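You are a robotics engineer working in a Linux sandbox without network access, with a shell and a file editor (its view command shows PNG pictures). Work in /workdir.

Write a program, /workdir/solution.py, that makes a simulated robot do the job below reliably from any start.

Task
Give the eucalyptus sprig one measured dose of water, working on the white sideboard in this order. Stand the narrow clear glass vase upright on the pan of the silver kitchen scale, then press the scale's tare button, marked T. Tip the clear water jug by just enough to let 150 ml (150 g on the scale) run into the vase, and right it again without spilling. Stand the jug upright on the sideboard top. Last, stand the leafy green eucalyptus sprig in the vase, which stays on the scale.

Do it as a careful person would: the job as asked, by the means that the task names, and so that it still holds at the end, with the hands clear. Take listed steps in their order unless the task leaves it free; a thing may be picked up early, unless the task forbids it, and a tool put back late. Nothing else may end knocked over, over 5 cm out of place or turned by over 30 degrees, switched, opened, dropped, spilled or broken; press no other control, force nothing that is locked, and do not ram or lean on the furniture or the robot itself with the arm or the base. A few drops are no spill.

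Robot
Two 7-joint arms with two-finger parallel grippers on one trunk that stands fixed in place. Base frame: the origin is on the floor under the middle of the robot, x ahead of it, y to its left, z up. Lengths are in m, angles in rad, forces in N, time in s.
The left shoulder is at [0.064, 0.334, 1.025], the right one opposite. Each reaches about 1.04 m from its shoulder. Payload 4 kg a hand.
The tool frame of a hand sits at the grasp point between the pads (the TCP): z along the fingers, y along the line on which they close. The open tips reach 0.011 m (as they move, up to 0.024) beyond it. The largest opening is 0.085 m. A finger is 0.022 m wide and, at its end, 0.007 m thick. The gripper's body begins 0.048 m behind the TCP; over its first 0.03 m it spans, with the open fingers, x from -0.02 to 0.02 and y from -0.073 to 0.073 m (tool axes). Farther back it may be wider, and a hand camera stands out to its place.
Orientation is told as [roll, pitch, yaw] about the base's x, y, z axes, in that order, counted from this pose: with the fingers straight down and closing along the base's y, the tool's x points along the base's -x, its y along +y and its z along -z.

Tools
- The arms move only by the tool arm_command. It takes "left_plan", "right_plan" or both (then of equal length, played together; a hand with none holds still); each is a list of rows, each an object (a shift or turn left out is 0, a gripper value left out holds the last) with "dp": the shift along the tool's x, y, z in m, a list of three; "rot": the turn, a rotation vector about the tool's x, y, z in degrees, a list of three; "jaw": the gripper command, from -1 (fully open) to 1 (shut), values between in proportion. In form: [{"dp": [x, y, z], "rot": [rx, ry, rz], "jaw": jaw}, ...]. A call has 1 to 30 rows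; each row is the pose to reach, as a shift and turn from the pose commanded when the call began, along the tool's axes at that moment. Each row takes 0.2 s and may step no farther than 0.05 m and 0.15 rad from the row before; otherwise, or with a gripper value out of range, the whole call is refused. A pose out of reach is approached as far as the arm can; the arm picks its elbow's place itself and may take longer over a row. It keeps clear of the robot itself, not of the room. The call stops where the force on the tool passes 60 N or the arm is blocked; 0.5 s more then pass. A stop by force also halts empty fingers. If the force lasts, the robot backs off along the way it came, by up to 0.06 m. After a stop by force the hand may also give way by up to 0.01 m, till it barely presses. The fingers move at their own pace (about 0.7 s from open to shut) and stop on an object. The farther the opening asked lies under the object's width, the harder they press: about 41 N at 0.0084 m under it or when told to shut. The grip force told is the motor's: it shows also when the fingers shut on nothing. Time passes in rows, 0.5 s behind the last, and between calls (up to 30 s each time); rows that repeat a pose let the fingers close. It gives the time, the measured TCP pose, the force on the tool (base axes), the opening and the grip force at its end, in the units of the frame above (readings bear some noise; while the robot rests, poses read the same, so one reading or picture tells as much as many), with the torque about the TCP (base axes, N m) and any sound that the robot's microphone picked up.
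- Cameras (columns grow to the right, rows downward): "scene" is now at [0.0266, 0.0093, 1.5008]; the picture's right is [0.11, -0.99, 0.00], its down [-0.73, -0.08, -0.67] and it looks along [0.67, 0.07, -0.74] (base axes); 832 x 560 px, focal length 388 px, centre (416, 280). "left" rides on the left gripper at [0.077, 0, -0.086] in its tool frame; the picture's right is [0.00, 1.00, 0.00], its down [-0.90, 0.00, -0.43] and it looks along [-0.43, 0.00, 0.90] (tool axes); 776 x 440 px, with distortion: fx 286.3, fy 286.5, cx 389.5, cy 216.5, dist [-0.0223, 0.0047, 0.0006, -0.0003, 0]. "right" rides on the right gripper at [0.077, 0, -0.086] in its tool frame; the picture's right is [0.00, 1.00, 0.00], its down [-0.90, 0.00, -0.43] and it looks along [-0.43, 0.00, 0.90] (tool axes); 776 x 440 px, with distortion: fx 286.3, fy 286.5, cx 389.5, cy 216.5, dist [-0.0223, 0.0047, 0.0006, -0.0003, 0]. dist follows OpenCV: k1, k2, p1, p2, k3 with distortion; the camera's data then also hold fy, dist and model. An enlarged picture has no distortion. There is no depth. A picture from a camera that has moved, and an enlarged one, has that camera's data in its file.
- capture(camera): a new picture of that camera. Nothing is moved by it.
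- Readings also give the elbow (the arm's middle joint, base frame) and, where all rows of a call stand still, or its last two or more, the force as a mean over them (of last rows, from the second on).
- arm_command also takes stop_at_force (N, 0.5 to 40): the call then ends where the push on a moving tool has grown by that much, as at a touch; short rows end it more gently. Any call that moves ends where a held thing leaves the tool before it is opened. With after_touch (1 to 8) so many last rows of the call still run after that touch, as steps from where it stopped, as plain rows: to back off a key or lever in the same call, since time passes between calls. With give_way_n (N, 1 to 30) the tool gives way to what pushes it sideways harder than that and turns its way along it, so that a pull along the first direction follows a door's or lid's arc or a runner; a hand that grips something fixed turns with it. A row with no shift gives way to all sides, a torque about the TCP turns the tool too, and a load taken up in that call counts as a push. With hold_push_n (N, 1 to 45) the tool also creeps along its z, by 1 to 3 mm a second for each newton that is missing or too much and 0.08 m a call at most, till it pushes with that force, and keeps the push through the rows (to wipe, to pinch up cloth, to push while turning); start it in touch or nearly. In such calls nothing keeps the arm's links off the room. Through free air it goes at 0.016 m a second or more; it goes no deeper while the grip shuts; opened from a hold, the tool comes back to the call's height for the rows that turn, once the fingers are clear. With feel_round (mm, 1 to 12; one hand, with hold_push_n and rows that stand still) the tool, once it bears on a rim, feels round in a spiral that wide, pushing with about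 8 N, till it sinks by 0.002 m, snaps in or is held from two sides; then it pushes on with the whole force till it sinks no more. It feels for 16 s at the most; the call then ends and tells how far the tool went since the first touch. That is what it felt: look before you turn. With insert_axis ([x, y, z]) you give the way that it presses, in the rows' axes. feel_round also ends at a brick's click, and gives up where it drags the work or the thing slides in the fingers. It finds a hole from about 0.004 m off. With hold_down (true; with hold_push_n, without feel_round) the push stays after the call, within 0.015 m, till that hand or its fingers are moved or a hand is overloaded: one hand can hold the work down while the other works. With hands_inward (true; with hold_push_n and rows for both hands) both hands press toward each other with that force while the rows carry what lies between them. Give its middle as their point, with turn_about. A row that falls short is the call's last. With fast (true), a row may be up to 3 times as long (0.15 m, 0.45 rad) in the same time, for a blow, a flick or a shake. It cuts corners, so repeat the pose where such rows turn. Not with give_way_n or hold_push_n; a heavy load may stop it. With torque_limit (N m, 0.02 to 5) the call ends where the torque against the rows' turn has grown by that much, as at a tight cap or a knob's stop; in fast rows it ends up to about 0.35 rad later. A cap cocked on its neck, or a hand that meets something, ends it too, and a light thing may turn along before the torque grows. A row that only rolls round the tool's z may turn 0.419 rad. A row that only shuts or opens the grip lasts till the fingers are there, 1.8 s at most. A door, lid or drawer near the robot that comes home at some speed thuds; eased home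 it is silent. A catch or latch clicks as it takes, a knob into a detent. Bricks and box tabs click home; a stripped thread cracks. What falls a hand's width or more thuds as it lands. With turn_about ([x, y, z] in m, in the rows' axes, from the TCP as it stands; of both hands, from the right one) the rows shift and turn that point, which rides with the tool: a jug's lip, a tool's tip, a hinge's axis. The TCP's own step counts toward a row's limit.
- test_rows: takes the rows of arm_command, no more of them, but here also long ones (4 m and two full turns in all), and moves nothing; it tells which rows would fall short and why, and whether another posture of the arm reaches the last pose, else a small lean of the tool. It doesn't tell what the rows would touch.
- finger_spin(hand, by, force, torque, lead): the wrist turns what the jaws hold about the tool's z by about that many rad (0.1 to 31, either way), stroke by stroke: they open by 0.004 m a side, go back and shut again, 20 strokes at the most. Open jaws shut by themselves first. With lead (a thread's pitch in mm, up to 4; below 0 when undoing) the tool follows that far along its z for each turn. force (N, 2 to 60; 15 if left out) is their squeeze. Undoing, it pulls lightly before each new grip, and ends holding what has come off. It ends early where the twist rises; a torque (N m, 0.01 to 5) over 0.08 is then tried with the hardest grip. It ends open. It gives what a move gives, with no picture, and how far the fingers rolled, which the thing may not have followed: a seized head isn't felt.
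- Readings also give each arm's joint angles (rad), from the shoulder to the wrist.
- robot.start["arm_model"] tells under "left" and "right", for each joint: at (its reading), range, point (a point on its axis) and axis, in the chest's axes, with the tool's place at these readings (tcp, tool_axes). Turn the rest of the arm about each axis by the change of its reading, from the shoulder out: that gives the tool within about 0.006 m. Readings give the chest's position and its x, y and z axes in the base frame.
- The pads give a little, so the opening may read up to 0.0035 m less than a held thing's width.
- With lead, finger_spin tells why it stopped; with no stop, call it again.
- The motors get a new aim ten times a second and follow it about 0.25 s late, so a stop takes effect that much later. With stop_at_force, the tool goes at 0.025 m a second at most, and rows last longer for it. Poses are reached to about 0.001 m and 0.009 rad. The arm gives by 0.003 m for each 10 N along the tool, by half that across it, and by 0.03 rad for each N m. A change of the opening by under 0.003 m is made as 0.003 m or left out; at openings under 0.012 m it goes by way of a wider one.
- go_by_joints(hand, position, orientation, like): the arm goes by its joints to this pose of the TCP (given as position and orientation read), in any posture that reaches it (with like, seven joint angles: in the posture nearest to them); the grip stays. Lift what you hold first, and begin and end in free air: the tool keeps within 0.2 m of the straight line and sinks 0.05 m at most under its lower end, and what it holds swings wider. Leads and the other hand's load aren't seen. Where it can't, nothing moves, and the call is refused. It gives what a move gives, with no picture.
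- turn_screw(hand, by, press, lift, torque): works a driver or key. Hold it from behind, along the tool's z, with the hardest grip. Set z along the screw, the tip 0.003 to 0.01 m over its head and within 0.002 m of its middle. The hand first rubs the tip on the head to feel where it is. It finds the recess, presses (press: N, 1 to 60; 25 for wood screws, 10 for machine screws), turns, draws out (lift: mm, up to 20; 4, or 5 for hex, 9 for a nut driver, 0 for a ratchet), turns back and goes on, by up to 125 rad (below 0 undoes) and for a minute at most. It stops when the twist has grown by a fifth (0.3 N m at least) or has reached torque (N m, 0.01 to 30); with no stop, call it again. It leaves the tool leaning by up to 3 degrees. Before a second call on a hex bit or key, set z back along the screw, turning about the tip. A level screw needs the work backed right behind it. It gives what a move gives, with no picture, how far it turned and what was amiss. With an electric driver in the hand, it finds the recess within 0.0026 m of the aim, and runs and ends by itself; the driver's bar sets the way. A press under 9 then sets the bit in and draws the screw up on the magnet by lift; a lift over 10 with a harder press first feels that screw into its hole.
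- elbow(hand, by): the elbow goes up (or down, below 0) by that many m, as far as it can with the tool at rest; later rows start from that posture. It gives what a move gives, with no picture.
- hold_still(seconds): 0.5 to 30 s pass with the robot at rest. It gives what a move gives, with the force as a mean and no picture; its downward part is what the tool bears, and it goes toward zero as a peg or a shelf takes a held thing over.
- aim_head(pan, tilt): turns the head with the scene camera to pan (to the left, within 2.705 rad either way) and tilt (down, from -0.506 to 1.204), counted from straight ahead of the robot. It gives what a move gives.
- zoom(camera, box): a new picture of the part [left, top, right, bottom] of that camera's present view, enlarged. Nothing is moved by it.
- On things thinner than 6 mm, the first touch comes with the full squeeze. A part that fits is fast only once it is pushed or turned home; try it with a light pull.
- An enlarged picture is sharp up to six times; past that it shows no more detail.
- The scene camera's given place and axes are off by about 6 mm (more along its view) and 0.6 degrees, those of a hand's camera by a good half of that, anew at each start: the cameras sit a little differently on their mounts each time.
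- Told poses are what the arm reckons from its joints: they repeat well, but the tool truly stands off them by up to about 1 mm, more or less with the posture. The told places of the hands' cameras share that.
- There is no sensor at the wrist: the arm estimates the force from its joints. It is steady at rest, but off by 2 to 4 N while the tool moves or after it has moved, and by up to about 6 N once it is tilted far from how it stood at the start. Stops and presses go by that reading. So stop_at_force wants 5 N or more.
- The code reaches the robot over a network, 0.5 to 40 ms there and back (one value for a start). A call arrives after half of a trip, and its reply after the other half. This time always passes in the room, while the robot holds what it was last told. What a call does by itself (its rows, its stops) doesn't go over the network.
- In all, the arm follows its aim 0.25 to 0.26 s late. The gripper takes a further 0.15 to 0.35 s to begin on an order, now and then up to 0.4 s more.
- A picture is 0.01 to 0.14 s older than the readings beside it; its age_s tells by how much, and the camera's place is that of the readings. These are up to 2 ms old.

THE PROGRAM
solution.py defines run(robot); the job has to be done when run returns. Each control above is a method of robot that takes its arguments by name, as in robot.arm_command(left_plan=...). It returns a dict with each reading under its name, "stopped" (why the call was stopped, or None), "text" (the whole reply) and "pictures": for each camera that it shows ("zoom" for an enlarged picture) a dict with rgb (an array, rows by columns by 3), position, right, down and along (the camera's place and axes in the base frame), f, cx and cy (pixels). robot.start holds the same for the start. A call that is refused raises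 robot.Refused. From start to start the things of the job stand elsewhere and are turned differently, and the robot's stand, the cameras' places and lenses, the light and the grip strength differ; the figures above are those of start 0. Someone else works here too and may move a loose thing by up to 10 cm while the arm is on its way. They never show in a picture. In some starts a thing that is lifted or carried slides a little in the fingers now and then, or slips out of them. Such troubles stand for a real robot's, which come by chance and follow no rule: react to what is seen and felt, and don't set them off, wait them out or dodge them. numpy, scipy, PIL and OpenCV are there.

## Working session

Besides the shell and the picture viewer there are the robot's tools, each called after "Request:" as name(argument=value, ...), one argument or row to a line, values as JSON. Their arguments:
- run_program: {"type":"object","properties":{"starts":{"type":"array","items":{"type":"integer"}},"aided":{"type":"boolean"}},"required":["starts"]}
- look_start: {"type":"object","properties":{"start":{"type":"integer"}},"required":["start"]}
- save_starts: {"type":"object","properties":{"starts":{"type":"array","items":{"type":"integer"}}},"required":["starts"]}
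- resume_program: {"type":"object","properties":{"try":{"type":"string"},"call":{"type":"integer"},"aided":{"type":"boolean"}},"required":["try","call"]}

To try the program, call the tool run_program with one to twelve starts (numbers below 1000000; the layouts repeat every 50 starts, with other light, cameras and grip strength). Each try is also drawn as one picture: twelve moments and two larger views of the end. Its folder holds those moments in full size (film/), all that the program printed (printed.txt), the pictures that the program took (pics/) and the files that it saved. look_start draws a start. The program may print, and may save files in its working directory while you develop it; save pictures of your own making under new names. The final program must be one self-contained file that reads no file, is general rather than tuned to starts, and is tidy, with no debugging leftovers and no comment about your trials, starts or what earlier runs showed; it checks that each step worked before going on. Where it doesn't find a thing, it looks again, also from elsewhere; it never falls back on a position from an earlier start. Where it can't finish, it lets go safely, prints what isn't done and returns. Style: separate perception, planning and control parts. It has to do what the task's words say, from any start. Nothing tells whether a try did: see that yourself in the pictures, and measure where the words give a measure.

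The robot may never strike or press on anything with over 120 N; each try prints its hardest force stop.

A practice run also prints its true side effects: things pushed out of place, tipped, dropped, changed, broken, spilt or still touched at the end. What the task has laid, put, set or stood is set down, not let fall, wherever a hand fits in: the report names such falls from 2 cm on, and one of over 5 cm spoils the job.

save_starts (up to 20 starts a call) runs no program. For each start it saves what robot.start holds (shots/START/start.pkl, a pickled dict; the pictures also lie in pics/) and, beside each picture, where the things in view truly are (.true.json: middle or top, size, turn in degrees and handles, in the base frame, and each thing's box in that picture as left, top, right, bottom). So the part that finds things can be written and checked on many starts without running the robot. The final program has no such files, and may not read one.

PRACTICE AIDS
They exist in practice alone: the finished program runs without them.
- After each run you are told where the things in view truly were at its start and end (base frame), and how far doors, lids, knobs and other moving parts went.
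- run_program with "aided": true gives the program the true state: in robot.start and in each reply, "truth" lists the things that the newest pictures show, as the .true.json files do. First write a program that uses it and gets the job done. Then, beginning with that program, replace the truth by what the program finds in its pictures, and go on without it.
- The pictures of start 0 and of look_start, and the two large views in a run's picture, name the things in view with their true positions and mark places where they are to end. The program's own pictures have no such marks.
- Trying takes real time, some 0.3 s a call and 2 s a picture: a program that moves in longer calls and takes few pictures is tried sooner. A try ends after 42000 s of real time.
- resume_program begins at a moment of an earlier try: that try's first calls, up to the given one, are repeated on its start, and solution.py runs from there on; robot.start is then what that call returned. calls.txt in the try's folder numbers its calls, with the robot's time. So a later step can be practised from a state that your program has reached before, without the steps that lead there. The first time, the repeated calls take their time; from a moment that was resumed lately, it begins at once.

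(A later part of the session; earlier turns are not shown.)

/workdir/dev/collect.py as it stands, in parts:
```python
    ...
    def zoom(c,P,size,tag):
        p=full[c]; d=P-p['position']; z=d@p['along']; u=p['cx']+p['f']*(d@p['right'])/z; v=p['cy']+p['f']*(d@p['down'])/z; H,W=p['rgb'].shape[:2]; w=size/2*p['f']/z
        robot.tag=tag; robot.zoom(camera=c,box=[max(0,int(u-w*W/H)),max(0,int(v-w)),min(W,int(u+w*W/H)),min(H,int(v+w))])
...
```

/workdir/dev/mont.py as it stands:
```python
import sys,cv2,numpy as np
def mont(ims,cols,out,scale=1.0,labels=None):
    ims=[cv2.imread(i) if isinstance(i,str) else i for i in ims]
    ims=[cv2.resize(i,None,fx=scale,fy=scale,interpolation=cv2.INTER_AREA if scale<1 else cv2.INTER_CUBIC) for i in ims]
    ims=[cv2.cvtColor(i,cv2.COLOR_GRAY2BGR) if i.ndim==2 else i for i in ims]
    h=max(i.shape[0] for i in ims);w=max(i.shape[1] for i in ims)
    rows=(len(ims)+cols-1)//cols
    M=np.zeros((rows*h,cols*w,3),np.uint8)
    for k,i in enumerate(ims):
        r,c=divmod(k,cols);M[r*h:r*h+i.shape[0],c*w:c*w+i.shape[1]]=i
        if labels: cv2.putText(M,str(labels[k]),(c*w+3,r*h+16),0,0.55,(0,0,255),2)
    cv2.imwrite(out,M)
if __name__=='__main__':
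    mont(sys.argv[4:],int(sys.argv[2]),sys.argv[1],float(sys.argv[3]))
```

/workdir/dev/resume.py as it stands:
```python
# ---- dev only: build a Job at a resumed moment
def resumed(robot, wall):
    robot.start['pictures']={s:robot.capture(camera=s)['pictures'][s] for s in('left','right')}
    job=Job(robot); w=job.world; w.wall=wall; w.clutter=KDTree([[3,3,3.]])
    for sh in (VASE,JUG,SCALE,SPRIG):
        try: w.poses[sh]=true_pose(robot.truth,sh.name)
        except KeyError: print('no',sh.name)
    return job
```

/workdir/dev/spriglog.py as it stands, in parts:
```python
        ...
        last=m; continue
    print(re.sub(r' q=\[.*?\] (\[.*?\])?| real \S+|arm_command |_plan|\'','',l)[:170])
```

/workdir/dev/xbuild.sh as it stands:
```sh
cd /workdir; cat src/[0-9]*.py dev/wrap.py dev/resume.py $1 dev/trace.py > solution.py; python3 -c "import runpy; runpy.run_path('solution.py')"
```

```bash
cd /workdir && grep -n "^##\|^!!" runs/038_start129/log.txt | head -40; awk '/## stand_jug/{f=1} f' runs/038_start129/log.txt | grep -v " zoom \|^      " | sed 's/ real .*//; s/arm_command //' | cut -c1-210 | head -150
```

```text
4:## look_round call 2
50:## stand_vase call 27
101:## tare call 51
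129:## pour call 64
138:## ready_jug call 68
146:## turn_jug call 69
181:## watch call 83
203:## lift_jug call 93
252:## let_water_run call 116
595:## stand_jug call 263
651:## stand_sprig call 290
652:## watch call 290
757:!! stand_sprig: Trouble('the display cannot be read')
758:## look_round call 344
761:!! look_round: Trouble('the left arm was stopped: stopped (left hand): the force on the tool passed its limit at 92 N (the readings are from after the stop); the commanded pose is now the measured one')
762:## look_round call 345
789:!! survey: Trouble('the vase is nowhere to be seen')
816:!! survey: Trouble('the vase is nowhere to be seen')
817:## look_round call 382
842:!! survey: Trouble('the vase is nowhere to be seen')
869:!! survey: Trouble('the vase is nowhere to be seen')
870:## look_round call 418
895:!! survey: Trouble('the vase is nowhere to be seen')
922:!! survey: Trouble('the vase is nowhere to be seen')
## stand_jug call 263
  > held jug [717, 212, 1024] y94 t75.6 r=0.68 lip-mouth [ 1. 14. 19.] tip 75.6 inhand [ 3. -5. -4.] [-5.2 -0.8  0.6]
265 t=200.8 {'left_plan': 13} p=[0.7115, 0.1664, 1.1108] q=[-0.17, 0.74, -0.94, 2.01, -0.59, -1.31, 1.68]  w=0.0148 g=37.4 F=[0.2, -3.2, -10.6]  
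  > held jug [722, 210, 942] y84 t50.3 r=0.72 lip-mouth [ 1. 31. 31.] tip 50.3 inhand [  3. -11.  -6.] [-5.7 -1.  -1.7]
267 t=203.3 {'left_plan': 9} p=[0.7072, 0.2046, 1.0908] q=[-0.29, 0.8, -1.0, 2.09, -0.5, -1.36, 1.42]  w=0.0148 g=38.0 F=[-1.0, -3.4, -9.0]  
  > held jug [716, 203, 917] y89 t35.3 r=0.67 lip-mouth [ 6. 53. 55.] tip 35.3 inhand [  4. -10.  -6.] [-4.4 -1.4 -0.1]
269 t=205.9 {'left_plan': 10} p=[0.7106, 0.2256, 1.0579] q=[-0.42, 0.93, -1.06, 2.13, -0.33, -1.37, 1.16]  w=0.0148 g=37.8 F=[-0.9, -5.3, -9.9]  
  > held jug [713, 173, 894] y88 t18.5 r=0.63 lip-mouth [ 4. 69. 75.] tip 18.5 inhand [ 3. -7. -4.] [-3.6 -1.7  0.5]
271 t=208.4 {'left_plan': 10} p=[0.7128, 0.2262, 1.0164] q=[-0.46, 1.12, -1.1, 2.15, -0.17, -1.46, 0.93]  w=0.0165 g=37.6 F=[0.8, -5.2, -7.7]  
  > held jug [714, 135, 871] y88 t5.2 r=0.60 lip-mouth [ 5. 76. 76.] tip 5.2 inhand [ 2. -5. -3.] [-3.2 -6.9  1.4]
  > glance sprig scene 0.02 None r=0.22
  > glance sprig right 0.02 None r=0.33
  > glance sprig left 0.02 None r=0.36
  > glance sprig scene 0.03 None r=0.23
  > glance sprig scene 0.14 None r=0.22
  > glance sprig right 0.03 None r=0.33
  > glance sprig right 0.14 None r=0.32
  > glance sprig left 0.03 None r=0.36
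  > glance sprig left 0.14 None r=0.36
  > plan (['down', 'clear'], 3.3, [-0.49, 1.19, -1.19, 2.15, -0.15, -1.48, 1.03])
282 t=215.6 {'left_plan': 11} p=[0.8487, 0.2362, 1.0073] q=[-0.55, 1.25, -1.1, 1.69, 0.11, -0.83, 0.83]  w=0.0165 g=37.5 F=[-1.6, -3.7, -9.3]  
  > held jug [833, 136, 869] y80 t0.9 r=0.51 lip-mouth [113.  94.  80.] tip 0.8 inhand [ 2. -2. -2.] [-3.1 -7.9  3.5]
284 t=218.8 {'left_plan': 7} p=[0.8525, 0.2352, 0.9717] q=[-0.56, 1.34, -1.1, 1.66, 0.21, -0.8, 0.81]  w=0.0168 g=38.0 F=[-0.7, -4.1, -10.4]  
285 t=221.2 {'left_plan': 19, 'stop_at_force': 5.5} p=[0.8524, 0.2348, 0.9595] q=[-0.56, 1.38, -1.1, 1.66, 0.24, -0.81, 0.8]  w=0.0168 g=38.0 F=[-1.8, -3.0, -7.1]  stopped in row 10 (left hand): the force on th
286 t=222.5 {'left_plan': 14, 'stop_at_force': 5.5} p=[0.8525, 0.2343, 0.9594] q=[-0.56, 1.37, -1.1, 1.65, 0.24, -0.81, 0.8]  w=0.0165 g=38.0 F=[-1.6, -2.8, -6.9]  stopped in row 4 (left hand): the force on the
287 t=224.2 {'left_plan': 6} p=[0.8524, 0.2344, 0.9601] q=[-0.52, 1.36, -1.06, 1.66, 0.24, -0.91, 0.86]  w=0.0151 g=37.5 F=[-0.7, -4.2, -3.4]  
288 t=227.1 {'left_plan': 1} p=[0.8533, 0.2354, 0.9586] q=[-0.52, 1.36, -1.05, 1.66, 0.25, -0.91, 0.86]  w=0.0429 g=0.0 F=[-0.8, -4.5, 1.3]  
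289 t=230.4 {'left_plan': 14} p=[0.7643, 0.2522, 1.0837] q=[-0.64, 0.79, -1.1, 1.88, -0.41, -0.63, 0.99]  w=0.0429 g=0.1 F=[0.9, -3.8, 0.8]  
  > glance jug left 0.03 [830, 133, 820] y81 t0.0 r=0.63
## stand_sprig call 290
## watch call 290
291 t=231.2 {'right_plan': 1} p=[0.5442, -0.1879, 1.1083] q=[-0.42, 0.3, -0.14, 1.98, -1.37, 1.13, 2.19]  w=0.0847 g=0.0 F=[0.5, -2.8, -0.4]  
  > plan (['watch'], 0.0, [-0.41, 0.3, -0.15, 1.98, -1.38, 1.12, 2.19])
  > glance scale right 0.03 [719, -29, 838] y0 t0.0 r=0.55
  > glance vase right 0.03 [708, -21, 838] y0 t0.0 r=0.51
294 t=232.7 hold_still {'seconds': 0.8} p=[0.7644, 0.2518, 1.0838] q=[-0.64, 0.79, -1.1, 1.88, -0.4, -0.63, 0.99]  w=0.0429 g=0.0 F=[0.8, -3.3, 0.9]  
  > weight 147 t=232.7
296 t=234.1 hold_still {'seconds': 0.8} p=[0.7644, 0.2518, 1.0839] q=[-0.64, 0.79, -1.1, 1.88, -0.4, -0.63, 0.99]  w=0.0429 g=0.1 F=[0.8, -3.3, 0.9]  
  > weight 147 t=234.1
  > plan (['grip', 'lifted'], 1.8, [-0.22, 1.0, -1.0, 0.79, -2.25, -1.48, -0.64])
298 t=235.4 {'left_plan': 1} p=[0.7644, 0.2518, 1.0839] q=[-0.64, 0.79, -1.1, 1.88, -0.4, -0.63, 0.99]  w=0.0635 g=0.0 F=[0.8, -3.4, 0.8]  
  > plan (['grip', 'lifted'], 1.8, [-0.22, 1.0, -1.0, 0.79, -2.25, -1.48, -0.64])
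299 t=239.0 go_by_joints {'hand': 'left'} p=[0.8292, 0.4141, 1.0545] q=[-0.42, 0.87, -1.0, 1.34, -1.35, -1.02, 0.16] [-0.43, 0.9, -1.05, 1.34, -1.33, -1.06, 0.18] w=0.0635 g=0.1 F=[-0.4, -2.8, 1.1]  
300 t=242.2 go_by_joints {'hand': 'left'} p=[0.7378, 0.2902, 0.9731] q=[-0.22, 1.01, -1.01, 0.79, -2.24, -1.49, -0.64] [-0.22, 1.0, -1.0, 0.79, -2.25, -1.48, -0.64] w=0.0635 g=0.1 F=[0.3, -0.9, 1.5]  
301 t=243.2 hold_still {'seconds': 0.5} p=[0.7378, 0.2903, 0.9731] q=[-0.22, 1.0, -1.01, 0.79, -2.24, -1.49, -0.64]  w=0.0635 g=0.0 F=[0.3, -0.8, 1.4]  
  > glance sprig left 0.03 [761, 297, 827] y-168 t0.0 r=0.56
303 t=245.3 {'left_plan': 6} p=[0.7502, 0.295, 0.8947] q=[-0.24, 1.09, -0.98, 0.88, -2.2, -1.35, -0.68]  w=0.0635 g=0.0 F=[-0.3, -0.3, 0.6]  
  > glance sprig left 0.02 [757, 296, 827] y-168 t0.0 r=0.56
305 t=248.7 {'left_plan': 13, 'stop_at_force': 10} p=[0.7593, 0.2969, 0.845] q=[-0.24, 1.16, -0.96, 0.9, -2.17, -1.26, -0.7]  w=0.0635 g=0.0 F=[0.7, -0.6, 2.4]  
306 t=250.0 {'left_plan': 1} p=[0.7597, 0.2971, 0.8474] q=[-0.24, 1.16, -0.96, 0.9, -2.17, -1.26, -0.7]  w=0.0371 g=7.0 F=[1.2, -1.1, 4.4]  
307 t=251.1 {'left_plan': 1} p=[0.7595, 0.2975, 0.8479] q=[-0.24, 1.16, -0.96, 0.9, -2.17, -1.26, -0.7]  w=0.0357 g=17.6 F=[2.2, 0.0, 4.2]  
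308 t=253.6 {'left_plan': 10} p=[0.7372, 0.2908, 0.9713] q=[-0.22, 1.0, -1.0, 0.79, -2.25, -1.48, -0.64]  w=0.0351 g=16.5 F=[0.7, -1.9, 0.6]  
  > plan (['down', 'clear'], 1.1, [-0.21, 0.71, -1.44, 1.62, -0.99, -0.93, 1.46])
309 t=258.1 go_by_joints {'hand': 'left'} p=[0.5665, 0.4552, 1.4007] q=[-0.19, 0.33, -0.85, 1.06, -1.65, -1.77, 0.22] [-0.21, 0.34, -0.9, 1.05, -1.62, -1.79, 0.22] w=0.0351 g=18.5 F=[3.3, 1.0, 2.7]  
310 t=262.7 go_by_joints {'hand': 'left'} p=[0.6859, -0.0134, 1.2585] q=[-0.21, 0.74, -1.48, 1.62, -0.98, -0.96, 1.49] [-0.21, 0.71, -1.44, 1.62, -0.99, -0.93, 1.46] w=0.0357 g=17.9 F=[-0.7, -3.1, 0.7]  
311 t=263.7 hold_still {'seconds': 0.5} p=[0.6862, -0.013, 1.2585] q=[-0.21, 0.74, -1.48, 1.62, -0.98, -0.96, 1.49]  w=0.0357 g=18.0 F=[-1.0, -3.0, 0.9]  
  > held sprig [708, -18, 1290] y54 t88.6 r=0.66 end-mouth [-3.  4. 68.] inhand [35. -0. 16.] [-185.  -19.   53.]
313 t=265.4 {'left_plan': 6} p=[0.684, -0.0161, 1.2245] q=[-0.19, 0.79, -1.45, 1.71, -0.84, -1.01, 1.36]  w=0.0357 g=18.0 F=[0.3, -5.0, 0.2]  
  > held sprig [705, -19, 1271] y72 t90.1 r=0.70 end-mouth [ 1.  1. 49.] inhand [49. -0. 14.] [-171.  -19.   52.]
315 t=269.6 {'left_plan': 14, 'stop_at_force': 7} p=[0.6841, -0.0162, 1.166] q=[-0.16, 0.88, -1.39, 1.81, -0.69, -1.11, 1.24]  w=0.0429 g=1.2 F=[-0.7, -2.7, 0.2]  stopped in row 14 (left hand): the held thing l
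  > held sprig [706, -18, 1225] y62 t89.3 r=0.61 end-mouth [-2.  3.  3.] inhand [61. -0. 12.] [-159.  -19.   47.]
317 t=273.3 {'left_plan': 16, 'stop_at_force': 7} p=[0.6839, -0.0174, 1.0909] q=[-0.11, 1.02, -1.3, 1.9, -0.5, -1.23, 1.12]  w=0.0345 g=2.3 F=[-0.6, -3.0, -0.4]  
318 t=277.0 {'left_plan': 15, 'stop_at_force': 7} p=[0.6838, -0.0185, 1.0284] q=[-0.08, 1.13, -1.2, 1.94, -0.35, -1.31, 1.03]  w=0.0345 g=1.9 F=[-1.2, -4.5, 0.5]  stopped in row 15 (left hand): the force on the
319 t=278.3 {'left_plan': 1} p=[0.6848, -0.0174, 1.0287] q=[-0.08, 1.13, -1.2, 1.94, -0.35, -1.31, 1.03]  w=0.0644 g=0.1 F=[-1.6, -4.0, 1.7]  
320 t=280.6 {'left_plan': 9} p=[0.5898, 0.015, 1.0285] q=[-0.07, 1.07, -1.24, 2.25, -0.4, -1.58, 0.93]  w=0.0644 g=0.1 F=[1.5, -2.3, 3.2]  
321 t=281.9 hold_still {'seconds': 0.8} p=[0.5898, 0.0148, 1.0286] q=[-0.07, 1.07, -1.24, 2.25, -0.41, -1.58, 0.93]  w=0.0644 g=0.1 F=[1.1, -2.3, 2.6]  
  > weight None t=281.9
324 t=283.3 hold_still {'seconds': 0.8} p=[0.5898, 0.0148, 1.0286] q=[-0.07, 1.07, -1.24, 2.25, -0.41, -1.58, 0.93]  w=0.0644 g=0.1 F=[1.0, -2.3, 2.8]  
  > weight None t=283.3
327 t=284.7 hold_still {'seconds': 0.8} p=[0.5898, 0.0148, 1.0286] q=[-0.07, 1.07, -1.24, 2.25, -0.41, -1.58, 0.93]  w=0.0644 g=0.1 F=[0.9, -2.4, 2.8]  
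  > weight None t=284.7
330 t=286.1 hold_still {'seconds': 0.8} p=[0.5898, 0.0148, 1.0286] q=[-0.07, 1.07, -1.24, 2.25, -0.41, -1.58, 0.93]  w=0.0644 g=0.0 F=[1.0, -2.4, 2.8]  
  > weight None t=286.1
333 t=287.5 hold_still {'seconds': 0.8} p=[0.5898, 0.0148, 1.0286] q=[-0.07, 1.07, -1.24, 2.25, -0.41, -1.58, 0.93]  w=0.0644 g=0.0 F=[0.9, -2.4, 2.9]  
  > weight None t=287.5
336 t=288.9 hold_still {'seconds': 0.8} p=[0.5898, 0.0148, 1.0286] q=[-0.07, 1.07, -1.24, 2.25, -0.41, -1.58, 0.93]  w=0.0644 g=0.0 F=[1.0, -2.4, 2.8]  
  > weight None t=288.9
339 t=290.3 hold_still {'seconds': 0.8} p=[0.5898, 0.0148, 1.0286] q=[-0.07, 1.07, -1.24, 2.25, -0.41, -1.58, 0.93]  w=0.0644 g=0.1 F=[1.1, -2.4, 2.8]  
  > weight None t=290.3
342 t=291.7 hold_still {'seconds': 0.8} p=[0.5898, 0.0148, 1.0286] q=[-0.07, 1.07, -1.24, 2.25, -0.41, -1.58, 0.93]  w=0.0644 g=0.1 F=[0.9, -2.4, 2.9]  
  > weight None t=291.7
!! stand_sprig: Trouble('the display cannot be read')
## look_round call 344
345 t=294.1 go_by_joints {'hand': 'left'} p=[0.5911, 0.088, 0.9899] q=[-0.1, 0.7, -0.83, 2.34, -0.38, -1.14, 0.53] [-0.02, 0.33, -0.17, 2.43, -0.46, -0.6, 0.19] w=0.0653 g=0.9 F=[-1.7, -2.1, 5.1]  stopped (left
!! look_round: Trouble('the left arm was stopped: stopped (left hand): the force on the tool passed its limit at 92 N (the readings are from after the stop); the commanded pose is now the measured one')
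## look_round call 345
346 t=300.1 go_by_joints {'hand': 'left'} p=[0.4562, 0.4723, 1.2119] q=[-0.36, -0.3, -0.0, 1.9, -0.01, 0.7, 0.01] [-0.35, -0.3, 0.0, 1.9, 0.0, 0.7, 0.0] w=0.0679 g=0.1 F=[1.5, -0.5, -0.7]  
347 t=301.1 hold_still {'seconds': 0.5} p=[0.4565, 0.4723, 1.2114] q=[-0.36, -0.3, -0.0, 1.9, -0.0, 0.7, 0.01]  w=0.0679 g=0.1 F=[1.4, -0.5, -0.9]  
348 t=302.2 {'left_plan': 1} p=[0.4565, 0.4723, 1.2114] q=[-0.36, -0.3, -0.0, 1.9, -0.0, 0.7, 0.01]  w=0.0853 g=0.1 F=[1.4, -0.5, -0.9]  
349 t=306.1 go_by_joints {'hand': 'right'} p=[0.488, -0.305, 1.0874] q=[-0.34, -0.0, -0.02, 1.95, -0.69, 0.91, 1.1] [-0.39, -0.0, -0.07, 1.94, -0.68, 0.91, 1.09] w=0.0847 g=0.1 F=[1.8, 0.7, -0.6]  
350 t=309.9 go_by_joints {'hand': 'right'} p=[0.4553, -0.473, 1.2115] q=[-0.36, -0.3, -0.0, 1.9, -0.01, 0.7, 0.01] [-0.35, -0.3, 0.0, 1.9, 0.0, 0.7, 0.0] w=0.0847 g=0.0 F=[1.5, 2.4, -1.6]  
351 t=310.9 hold_still {'seconds': 0.5} p=[0.4565, 0.4723, 1.2114] q=[-0.36, -0.3, -0.0, 1.9, -0.0, 0.7, 0.01]  w=0.0853 g=0.0 F=[0.6, -1.9, 0.5]  
352 t=311.6 {'right_plan': 1} p=[0.4555, -0.4729, 1.2112] q=[-0.36, -0.3, -0.0, 1.9, -0.01, 0.7, 0.01]  w=0.0847 g=0.1 F=[1.5, 2.3, -1.6]  
  > glance scale scene 0.04 [718, -37, 838] y-3 t0.0 r=0.54
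  > glance scale right 0.04 [718, -38, 838] y-3 t0.0 r=0.52
!! survey: Trouble('the vase is nowhere to be seen')
365 t=314.7 go_by_joints {'hand': 'left'} p=[0.4675, 0.2249, 1.211] q=[0.24, -0.3, -0.01, 1.9, -0.0, 0.7, 0.0] [0.25, -0.3, 0.0, 1.9, 0.0, 0.7, 0.0] w=0.0847 g=0.1 F=[-1.3, -2.0, 0.3]  
366 t=315.7 hold_still {'seconds': 0.5} p=[0.4674, 0.2252, 1.2111] q=[0.24, -0.3, -0.0, 1.9, -0.0, 0.7, 0.01]  w=0.0847 g=0.1 F=[-1.3, -2.0, 0.3]  
367 t=317.8 go_by_joints {'hand': 'right'} p=[0.467, -0.2239, 1.2111] q=[0.24, -0.3, -0.01, 1.9, 0.0, 0.7, -0.0] [0.25, -0.3, 0.0, 1.9, 0.0, 0.7, 0.0] w=0.0847 g=0.0 F=[0.4, -2.2, 0.1]  
368 t=318.9 hold_still {'seconds': 0.5} p=[0.4674, 0.2243, 1.211] q=[0.24, -0.3, -0.01, 1.9, -0.0, 0.7, 0.0]  w=0.0847 g=0.0 F=[-2.3, -2.0, 0.3]  
  > glance scale scene 0.04 [718, -37, 838] y-3 t0.0 r=0.54
  > glance scale right 0.04 [718, -37, 838] y-3 t0.0 r=0.54
!! survey: Trouble('the vase is nowhere to be seen')
## look_round call 382
383 t=322.1 go_by_joints {'hand': 'left'} p=[0.4562, 0.4731, 1.211] q=[-0.33, -0.3, 0.01, 1.9, 0.01, 0.7, -0.01] [-0.35, -0.3, 0.0, 1.9, 0.0, 0.7, 0.0] w=0.0853 g=0.1 F=[-0.1, -0.9, 2.2]  
384 t=323.1 hold_still {'seconds': 0.5} p=[0.456, 0.4734, 1.2109] q=[-0.33, -0.3, 0.01, 1.9, 0.01, 0.7, -0.01]  w=0.0853 g=0.1 F=[-0.1, -0.7, 2.7]  
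385 t=323.8 {'left_plan': 1} p=[0.456, 0.4734, 1.2109] q=[-0.33, -0.3, 0.01, 1.9, 0.01, 0.7, -0.01]  w=0.0853 g=0.1 F=[-0.1, -0.7, 2.7]  
386 t=326.0 go_by_joints {'hand': 'right'} p=[0.456, -0.4727, 1.2114] q=[-0.34, -0.3, 0.01, 1.9, 0.01, 0.7, -0.01] [-0.35, -0.3, 0.0, 1.9, 0.0, 0.7, 0.0] w=0.0847 g=0.0 F=[1.2, 1.1, -0.5]  
387 t=327.0 hold_still {'seconds': 0.5} p=[0.456, 0.4734, 1.2109] q=[-0.33, -0.3, 0.01, 1.9, 0.01, 0.7, -0.0]  w=0.0853 g=0.1 F=[0.0, -0.6, 2.8]  
388 t=327.7 {'right_plan': 1} p=[0.4559, -0.4731, 1.2114] q=[-0.34, -0.3, 0.01, 1.9, 0.01, 0.7, -0.01]  w=0.0847 g=0.2 F=[1.0, 0.7, 0.0]  
  > glance scale scene 0.04 [718, -37, 838] y-3 t0.0 r=0.54
  > glance scale right 0.04 [719, -38, 838] y-3 t0.0 r=0.52
!! survey: Trouble('the vase is nowhere to be seen')
401 t=330.8 go_by_joints {'hand': 'left'} p=[0.4675, 0.2245, 1.2115] q=[0.24, -0.3, -0.01, 1.9, 0.0, 0.7, -0.0] [0.25, -0.3, 0.0, 1.9, 0.0, 0.7, 0.0] w=0.0853 g=0.0 F=[-1.3, -1.1, 0.3]  
402 t=331.8 hold_still {'seconds': 0.5} p=[0.4674, 0.2246, 1.2116] q=[0.24, -0.3, -0.01, 1.9, 0.0, 0.7, -0.0]  w=0.0853 g=0.2 F=[-1.4, -1.2, 0.2]  
403 t=334.0 go_by_joints {'hand': 'right'} p=[0.4673, -0.2241, 1.2116] q=[0.24, -0.3, -0.01, 1.9, 0.0, 0.7, -0.0] [0.25, -0.3, 0.0, 1.9, 0.0, 0.7, 0.0] w=0.0847 g=0.1 F=[1.8, -1.0, -0.9]  
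404 t=335.0 hold_still {'seconds': 0.5} p=[0.4675, 0.2246, 1.2116] q=[0.24, -0.3, -0.01, 1.9, 0.0, 0.7, -0.0]  w=0.0847 g=0.0 F=[-2.1, -1.1, 0.2]  
  > glance scale scene 0.04 [718, -37, 838] y-3 t0.0 r=0.54
  > glance scale right 0.04 [718, -37, 838] y-3 t0.0 r=0.54
!! survey: Trouble('the vase is nowhere to be seen')
## look_round call 418
419 t=338.4 go_by_joints {'hand': 'left'} p=[0.456, 0.4729, 1.2113] q=[-0.34, -0.3, 0.0, 1.9, 0.01, 0.7, -0.01] [-0.35, -0.3, 0.0, 1.9, 0.0, 0.7, 0.0] w=0.0853 g=0.0 F=[-0.3, -1.2, 1.8]  
420 t=339.4 hold_still {'seconds': 0.5} p=[0.4559, 0.4729, 1.2112] q=[-0.34, -0.3, 0.0, 1.9, 0.01, 0.7, -0.01]  w=0.0853 g=0.1 F=[-0.4, -1.1, 1.8]  
421 t=340.1 {'left_plan': 1} p=[0.456, 0.4729, 1.2112] q=[-0.34, -0.3, 0.0, 1.9, 0.01, 0.7, -0.01]  w=0.0853 g=0.1 F=[-0.3, -1.2, 1.9]  
422 t=342.2 go_by_joints {'hand': 'right'} p=[0.4549, -0.4723, 1.2112] q=[-0.33, -0.3, 0.01, 1.9, 0.01, 0.7, -0.01] [-0.35, -0.3, 0.0, 1.9, 0.0, 0.7, 0.0] w=0.0847 g=0.1 F=[2.2, 1.1, -0.3]  
423 t=343.2 hold_still {'seconds': 0.5} p=[0.456, 0.4729, 1.2112] q=[-0.34, -0.3, 0.0, 1.9, 0.01, 0.7, -0.01]  w=0.0853 g=0.0 F=[-0.4, -1.2, 1.9]  
424 t=343.9 {'right_plan': 1} p=[0.455, -0.4721, 1.2112] q=[-0.33, -0.3, 0.01, 1.9, 0.02, 0.7, -0.02]  w=0.0847 g=0.0 F=[2.2, 0.9, -0.3]  
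  > glance scale scene 0.04 [718, -37, 838] y-3 t0.0 r=0.54
  > glance scale right 0.04 [718, -38, 838] y-3 t0.0 r=0.52
!! survey: Trouble('the vase is nowhere to be seen')
437 t=346.9 go_by_joints {'hand': 'left'} p=[0.4671, 0.2238, 1.2108] q=[0.24, -0.3, -0.01, 1.9, -0.0, 0.7, 0.0] [0.25, -0.3, 0.0, 1.9, 0.0, 0.7, 0.0] w=0.0853 g=0.0 F=[-2.6, -4.4, 0.0]  
438 t=348.0 hold_still {'seconds': 0.5} p=[0.4671, 0.2242, 1.2108] q=[0.24, -0.3, -0.0, 1.9, -0.0, 0.7, 0.01]  w=0.0853 g=0.0 F=[-2.3, -4.2, 0.1]  
439 t=350.1 go_by_joints {'hand': 'right'} p=[0.4673, -0.2248, 1.2114] q=[0.24, -0.3, -0.01, 1.9, 0.0, 0.7, -0.01] [0.25, -0.3, 0.0, 1.9, 0.0, 0.7, 0.0] w=0.0847 g=0.1 F=[1.0, -2.5, -0.3]  
440 t=351.1 hold_still {'seconds': 0.5} p=[0.4671, 0.2242, 1.2107] q=[0.24, -0.3, -0.0, 1.9, -0.0, 0.7, 0.01]  w=0.0853 g=0.1 F=[-2.7, -4.4, 0.2]  
  > glance scale scene 0.04 [718, -37, 838] y-3 t0.0 r=0.54
  > glance scale right 0.04 [718, -37, 838] y-3 t0.0 r=0.54
!! survey: Trouble('the vase is nowhere to be seen')
455 t=354.4 go_by_joints {'hand': 'left'} p=[0.4553, 0.4734, 1.2111] q=[-0.34, -0.3, 0.01, 1.9, -0.0, 0.7, 0.0] [-0.35, -0.3, 0.0, 1.9, 0.0, 0.7, 0.0] w=0.0853 g=0.0 F=[0.8, -1.2, 2.8]  
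456 t=355.4 hold_still {'seconds': 0.5} p=[0.4555, 0.4729, 1.2112] q=[-0.34, -0.3, 0.01, 1.9, 0.0, 0.7, 0.0]  w=0.0853 g=0.0 F=[0.9, -0.9, 2.7]  
457 t=356.1 {'left_plan': 1} p=[0.4555, 0.4729, 1.2112] q=[-0.34, -0.3, 0.01, 1.9, 0.0, 0.7, 0.0]  w=0.0853 g=0.1 F=[0.9, -1.0, 2.6]  
458 t=358.3 go_by_joints {'hand': 'right'} p=[0.4555, -0.4733, 1.211] q=[-0.35, -0.3, 0.0, 1.9, 0.0, 0.7, -0.01] [-0.35, -0.3, 0.0, 1.9, 0.0, 0.7, 0.0] w=0.0847 g=0.1 F=[2.4, 3.2, -0.9]  
459 t=359.3 hold_still {'seconds': 0.5} p=[0.4554, 0.4728, 1.2111] q=[-0.34, -0.3, 0.01, 1.9, 0.0, 0.7, 0.0]  w=0.0853 g=0.0 F=[0.9, -1.2, 2.8]  
460 t=360.0 {'right_plan': 1} p=[0.4556, -0.4728, 1.2111] q=[-0.35, -0.3, -0.0, 1.9, 0.01, 0.7, -0.01]  w=0.0847 g=0.1 F=[2.6, 3.2, -0.9]  
```

View /workdir/runs/038_start129/film.png

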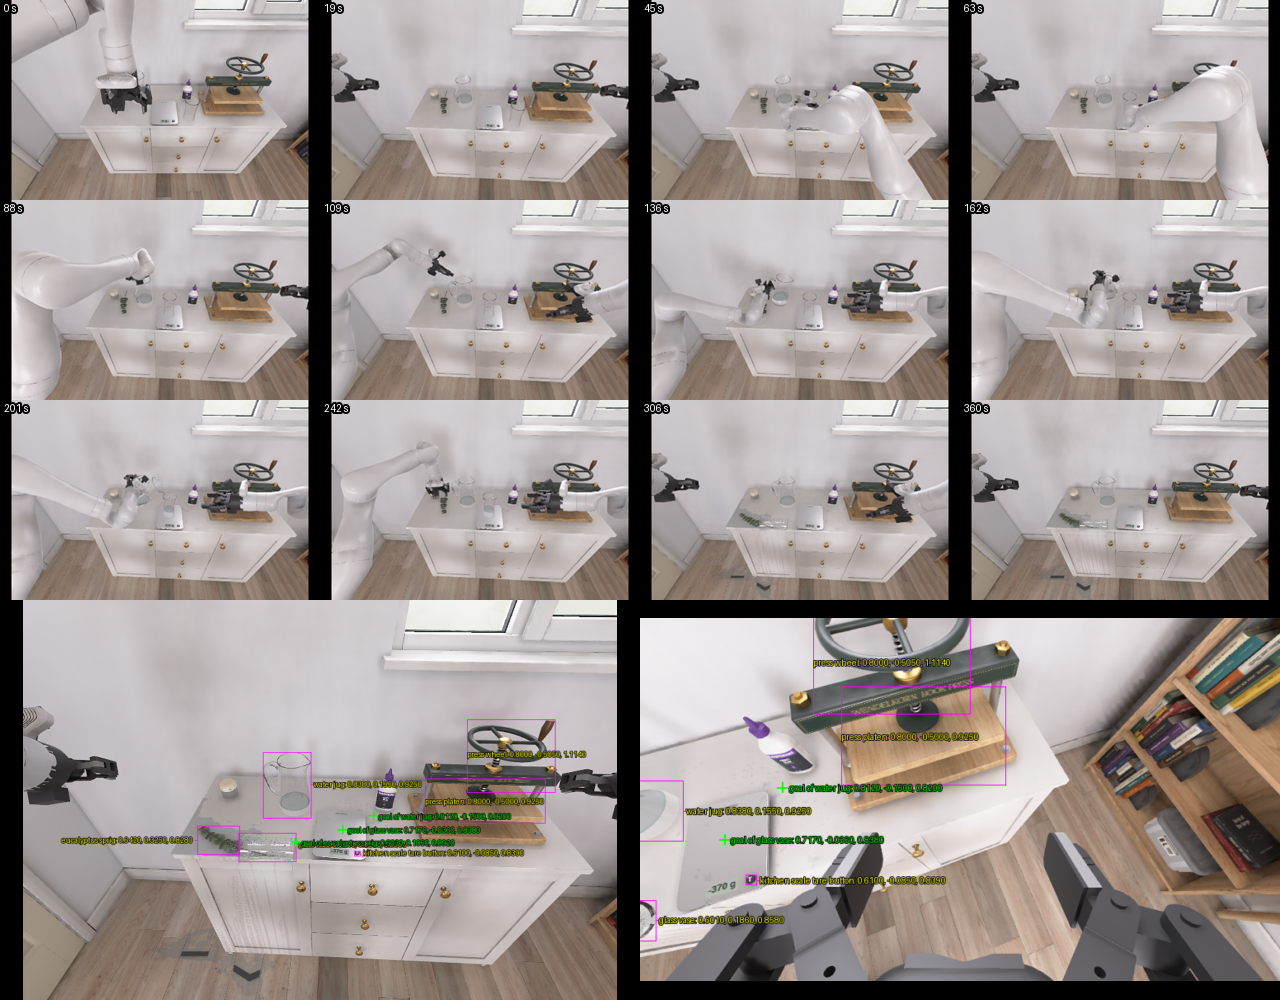

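```bash
cd /workdir && awk '/^300 t=/{f=1} /^347 t=/{f=0} f' runs/038_start129/log.txt | grep -v " zoom \|weight\|plan (" | sed 's/ q=\[.* w=/ w=/; s/ real .*//; s/arm_command //; s/| jug[^|]*//' | uniq | cut -c1-170 | awk '!/hold_still/' | uniq; cat dev/show.py; ls runs/038_start129/pics | grep png | sed -n '150,200p' | tr '\n' ' '
```

```text
300 t=242.2 go_by_joints {'hand': 'left'} p=[0.7378, 0.2902, 0.9731] w=0.0635 g=0.1 F=[0.3, -0.9, 1.5]  
      vase [0.707, -0.024, 0.918] y172.0 t0 | sprig [0.849, 0.309, 0.828] y-180.0 t0
  > glance sprig left 0.03 [761, 297, 827] y-168 t0.0 r=0.56
303 t=245.3 {'left_plan': 6} p=[0.7502, 0.295, 0.8947] w=0.0635 g=0.0 F=[-0.3, -0.3, 0.6]  
      vase [0.707, -0.024, 0.918] y172.0 t0 | sprig [0.836, 0.305, 0.828] y-180.0 t0
  > glance sprig left 0.02 [757, 296, 827] y-168 t0.0 r=0.56
305 t=248.7 {'left_plan': 13, 'stop_at_force': 10} p=[0.7593, 0.2969, 0.845] w=0.0635 g=0.0 F=[0.7, -0.6, 2.4]  
      vase [0.707, -0.024, 0.918] y172.0 t0 | sprig [0.801, 0.294, 0.828] y-180.0 t0
306 t=250.0 {'left_plan': 1} p=[0.7597, 0.2971, 0.8474] w=0.0371 g=7.0 F=[1.2, -1.1, 4.4]  
      vase [0.707, -0.024, 0.918] y172.0 t0 | sprig [0.802, 0.293, 0.828] y-178.0 t6
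307 t=251.1 {'left_plan': 1} p=[0.7595, 0.2975, 0.8479] w=0.0357 g=17.6 F=[2.2, 0.0, 4.2]  
      vase [0.707, -0.024, 0.918] y172.0 t0 | sprig [0.802, 0.293, 0.828] y-178.0 t6
308 t=253.6 {'left_plan': 10} p=[0.7372, 0.2908, 0.9713] w=0.0351 g=16.5 F=[0.7, -1.9, 0.6]  
      vase [0.707, -0.024, 0.918] y172.0 t0 | sprig [0.78, 0.287, 0.951] y-178.0 t7
309 t=258.1 go_by_joints {'hand': 'left'} p=[0.5665, 0.4552, 1.4007] w=0.0351 g=18.5 F=[3.3, 1.0, 2.7]  
      vase [0.707, -0.024, 0.918] y172.0 t0 | sprig [0.609, 0.457, 1.379] y161.0 t75
310 t=262.7 go_by_joints {'hand': 'left'} p=[0.6859, -0.0134, 1.2585] w=0.0357 g=17.9 F=[-0.7, -3.1, 0.7]  
      vase [0.707, -0.024, 0.918] y172.0 t0 | sprig [0.708, -0.011, 1.216] y-118.0 t90
  > held sprig [708, -18, 1290] y54 t88.6 r=0.66 end-mouth [-3.  4. 68.] inhand [35. -0. 16.] [-185.  -19.   53.]
313 t=265.4 {'left_plan': 6} p=[0.684, -0.0161, 1.2245] w=0.0357 g=18.0 F=[0.3, -5.0, 0.2]  
      vase [0.707, -0.024, 0.918] y172.0 t0 | sprig [0.707, -0.014, 1.183] y-131.0 t91
  > held sprig [705, -19, 1271] y72 t90.1 r=0.70 end-mouth [ 1.  1. 49.] inhand [49. -0. 14.] [-171.  -19.   52.]
315 t=269.6 {'left_plan': 14, 'stop_at_force': 7} p=[0.6841, -0.0162, 1.166] w=0.0429 g=1.2 F=[-0.7, -2.7, 0.2]  stopped in row 14 (left hand): the held thing left the to
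      vase [0.707, -0.024, 0.918] y172.0 t0 | sprig [0.709, -0.008, 1.124] y-133.0 t92
  > held sprig [706, -18, 1225] y62 t89.3 r=0.61 end-mouth [-2.  3.  3.] inhand [61. -0. 12.] [-159.  -19.   47.]
317 t=273.3 {'left_plan': 16, 'stop_at_force': 7} p=[0.6839, -0.0174, 1.0909] w=0.0345 g=2.3 F=[-0.6, -3.0, -0.4]  
      vase [0.707, -0.024, 0.918] y172.0 t0 | sprig [0.709, -0.013, 1.049] y-135.0 t93
318 t=277.0 {'left_plan': 15, 'stop_at_force': 7} p=[0.6838, -0.0185, 1.0284] w=0.0345 g=1.9 F=[-1.2, -4.5, 0.5]  stopped in row 15 (left hand): the force on the tool cha
      vase [0.707, -0.024, 0.918] y172.0 t0 | sprig [0.708, -0.014, 0.987] y-137.0 t93
319 t=278.3 {'left_plan': 1} p=[0.6848, -0.0174, 1.0287] w=0.0644 g=0.1 F=[-1.6, -4.0, 1.7]  
      vase [0.711, -0.012, 0.918] y180.0 t0 | sprig [0.71, 0.002, 0.987] y-139.0 t93
320 t=280.6 {'left_plan': 9} p=[0.5898, 0.015, 1.0285] w=0.0644 g=0.1 F=[1.5, -2.3, 3.2]  
      vase [0.631, 0.017, 0.918] y-178.0 t0 | sprig [0.616, 0.034, 0.986] y-149.0 t95
      vase [0.631, 0.017, 0.918] y-178.0 t0 | sprig [0.616, 0.034, 0.987] y-149.0 t95
      vase [0.631, 0.017, 0.918] y-178.0 t0 | sprig [0.616, 0.034, 0.987] y-148.0 t95
!! stand_sprig: Trouble('the display cannot be read')
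## look_round call 344
345 t=294.1 go_by_joints {'hand': 'left'} p=[0.5911, 0.088, 0.9899] w=0.0653 g=0.9 F=[-1.7, -2.1, 5.1]  stopped (left hand): the force on the tool passed its limit at 92 
      vase [0.616, 0.041, 0.925] y172.0 t19 | sprig [0.6, 0.067, 0.985] y155.0 t109
!! look_round: Trouble('the left arm was stopped: stopped (left hand): the force on the tool passed its limit at 92 N (the readings are from after the stop); the commande
## look_round call 345
346 t=300.1 go_by_joints {'hand': 'left'} p=[0.4562, 0.4723, 1.2119] w=0.0679 g=0.1 F=[1.5, -0.5, -0.7]  
      vase [0.601, 0.186, 0.858] y170.0 t88 | sprig [0.642, 0.325, 0.828] y75.0 t179
import sys,re
# usage: show.py run from_regex [to_regex] [thing]  -> compact log
run=sys.argv[1]; a=sys.argv[2]; b=sys.argv[3] if len(sys.argv)>3 else '$^'; thing=sys.argv[4] if len(sys.argv)>4 else None
on=False; out=[]
for l in open(f'/workdir/runs/{run}/log.txt'):
    l=l.rstrip()
    if not on and re.search(a,l): on=True
    elif on and re.search(b,l): break
    if not on or ' zoom ' in l: continue
    if l.startswith('      '):
        if thing:
            m=re.search(thing+r' (\[.*?\] y\S+ t\S+)',l)
            if m: out[-1]+='  T:'+m.group(1).replace('0.','.').replace(', ',' ')
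        continue
    l=re.sub(r'q=\[.*?\] (\[.*?\])?','',l); l=re.sub(r'real .*','',l); l=l.replace('arm_command ','').replace("_plan'",'').replace("'",'').replace('; the commanded pose is now the measured one','').replace('the force on the tool changed by as much as was asked','touch')
    out.append(re.sub(r' +',' ',re.sub(r'\b0\.','.',l)).replace(', ',' '))
print('\n'.join(out))
284_zoom.png 287_zoom.png 289_zoom.png 290_zoom.png 293_zoom.png 295_zoom.png 297_zoom.png 299_zoom.png 300_zoom.png 301_zoom.png 302_zoom.png 303_zoom.png 304_zoom.png 305_zoom.png 306_zoom.png 307_zoom.png 308_zoom.png 311_zoom.png 319_zoom.png 321_zoom.png 322_zoom.png 324_zoom.png 326_zoom.png 332_zoom.png 334_zoom.png 343_zoom.png 345_zoom.png 347_zoom.png 354_zoom.png 355_zoom.png 357_zoom.png 358_zoom.png 360_zoom.png 361_zoom.png 363_zoom.png 364_zoom.png 366_zoom.png 367_zoom.png 370_zoom.png 371_zoom.png 373_zoom.png 374_zoom.png 376_zoom.png 377_zoom.png 387_zoom.png 388_zoom.png 389_zoom.png 390_zoom.png 391_zoom.png 392_zoom.png 393_zoom.png 
```

```bash
cd /workdir && cat dev/tagged.py; python3 dev/tagged.py 038_start129 held -3: 3 0.8
```

```text
exec(open('/workdir/dev/data.py').read())
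# tagged.py run tag slice cols scale
run='/workdir/runs/'+sys.argv[1]
D=[d for d in load(run) if d['tag']==sys.argv[2] or sys.argv[2]=='*']
sel=eval('D['+sys.argv[3]+']'); sel=sel if isinstance(sel,list) else [sel]
print([(d['camera'],os.path.basename(d['png'])[:3],d['st']['time']) for d in sel])
os.system(f'python3 dev/mont.py dev/v/w.png {sys.argv[4]} {sys.argv[5]} '+' '.join(d['png'] for d in sel))
[('right', '343', 263.7), ('right', '345', 265.4), ('right', '347', 269.6)]
```

View /workdir/dev/v/w.png

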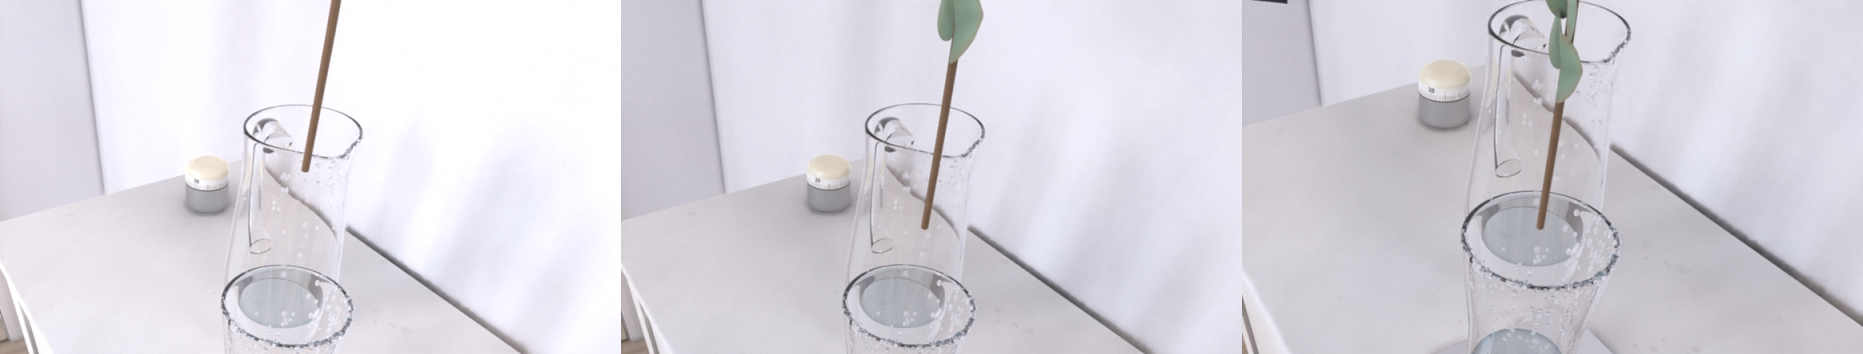

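```bash
cd /workdir && cat > /tmp/x.py <<'E'
def run(robot):
    for c in ('left','right','scene'): robot.capture(camera=c)
    robot.zoom(camera='scene',box=[316,180,516,315])
    robot.zoom(camera='right',box=[100,60,500,287])
E
sh dev/xbuild.sh /tmp/x.py; sed -n '315,323p' runs/038_start129/calls.txt
```

```text
315 269.6 s arm_command
316 269.6 s zoom
317 273.3 s arm_command
318 277.0 s arm_command
319 278.3 s arm_command
320 280.6 s arm_command
321 281.9 s hold_still
322 281.9 s zoom
323 281.9 s zoom
```

Request:
resume_program(
  try="038_start129",
  call=319,
  aided=true,
)

```text
start 129: the program ran to its end; ended at 276 s after 5 calls; force stops 0; side effects: sprig is still touched; picture: runs/039_start129/film.png
truly, at the start (base frame, m): glass vase middle [0.652, -0.189, 0.9], turned 172.0 degrees; kitchen scale pan top [0.719, -0.03, 0.838], turned -90.0 degrees; kitchen scale tare button middle [0.615, -0.085, 0.839], slid to -0.0 (shut 0.0, open 0.002); water jug middle [0.813, 0.162, 0.925], turned 157.0 degrees; sideboard top top [0.812, -0.15, 0.82], turned -90.0 degrees; eucalyptus sprig middle [0.849, 0.309, 0.828], turned -180.0 degrees
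truly, at the end (base frame, m): glass vase middle [0.71, -0.016, 0.918], turned 175.0 degrees; kitchen scale pan top [0.719, -0.03, 0.838], turned -90.0 degrees; kitchen scale tare button middle [0.615, -0.085, 0.839], slid to -0.0 (shut 0.0, open 0.002); water jug middle [0.843, 0.155, 0.925], turned 81.0 degrees; sideboard top top [0.812, -0.15, 0.82], turned -90.0 degrees; eucalyptus sprig middle [0.709, -0.001, 0.987], turned -150.0 degrees; kitchen scale middle [0.701, -0.03, 0.829], turned -90.0 degrees; glue bottle middle [0.851, -0.2, 0.907], turned -100.0 degrees; press wheel middle [0.8, -0.505, 1.114], turned to 0.0 degrees (shut 0.0, open 2400.0); top sideboard drawer middle [0.744, -0.15, 0.646], slid to 0.0 (shut 0.0, open 0.328); press platen middle [0.8, -0.5, 0.925], slid to 0.0 (shut 0.0, open 0.06)
truly, parts that move: kitchen scale tare button slides from 0 (shut) to 2 (open) mm: -0 at the start, -0 to 1.5 on the way, -0 at the end; press wheel turns from 0 (shut) to 2400 (open) degrees: 0 at the start, 0 to 0 on the way, 0 at the end; press platen slides from 0 (shut) to 60 (open) mm: 0 at the start, 0 to 0 on the way, 0 at the end; top sideboard drawer slides from 0 (shut) to 328 (open) mm: 0 at the start, 0 to 0 on the way, 0 at the end; dial turns from 0 (shut) to 355 (open) degrees: 0 at the start, 0 to 0 on the way, 0 at the end; left sideboard door turns from 0 (shut) to 108 (open) degrees: 0 at the start, 0 to 0 on the way, 0 at the end
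```

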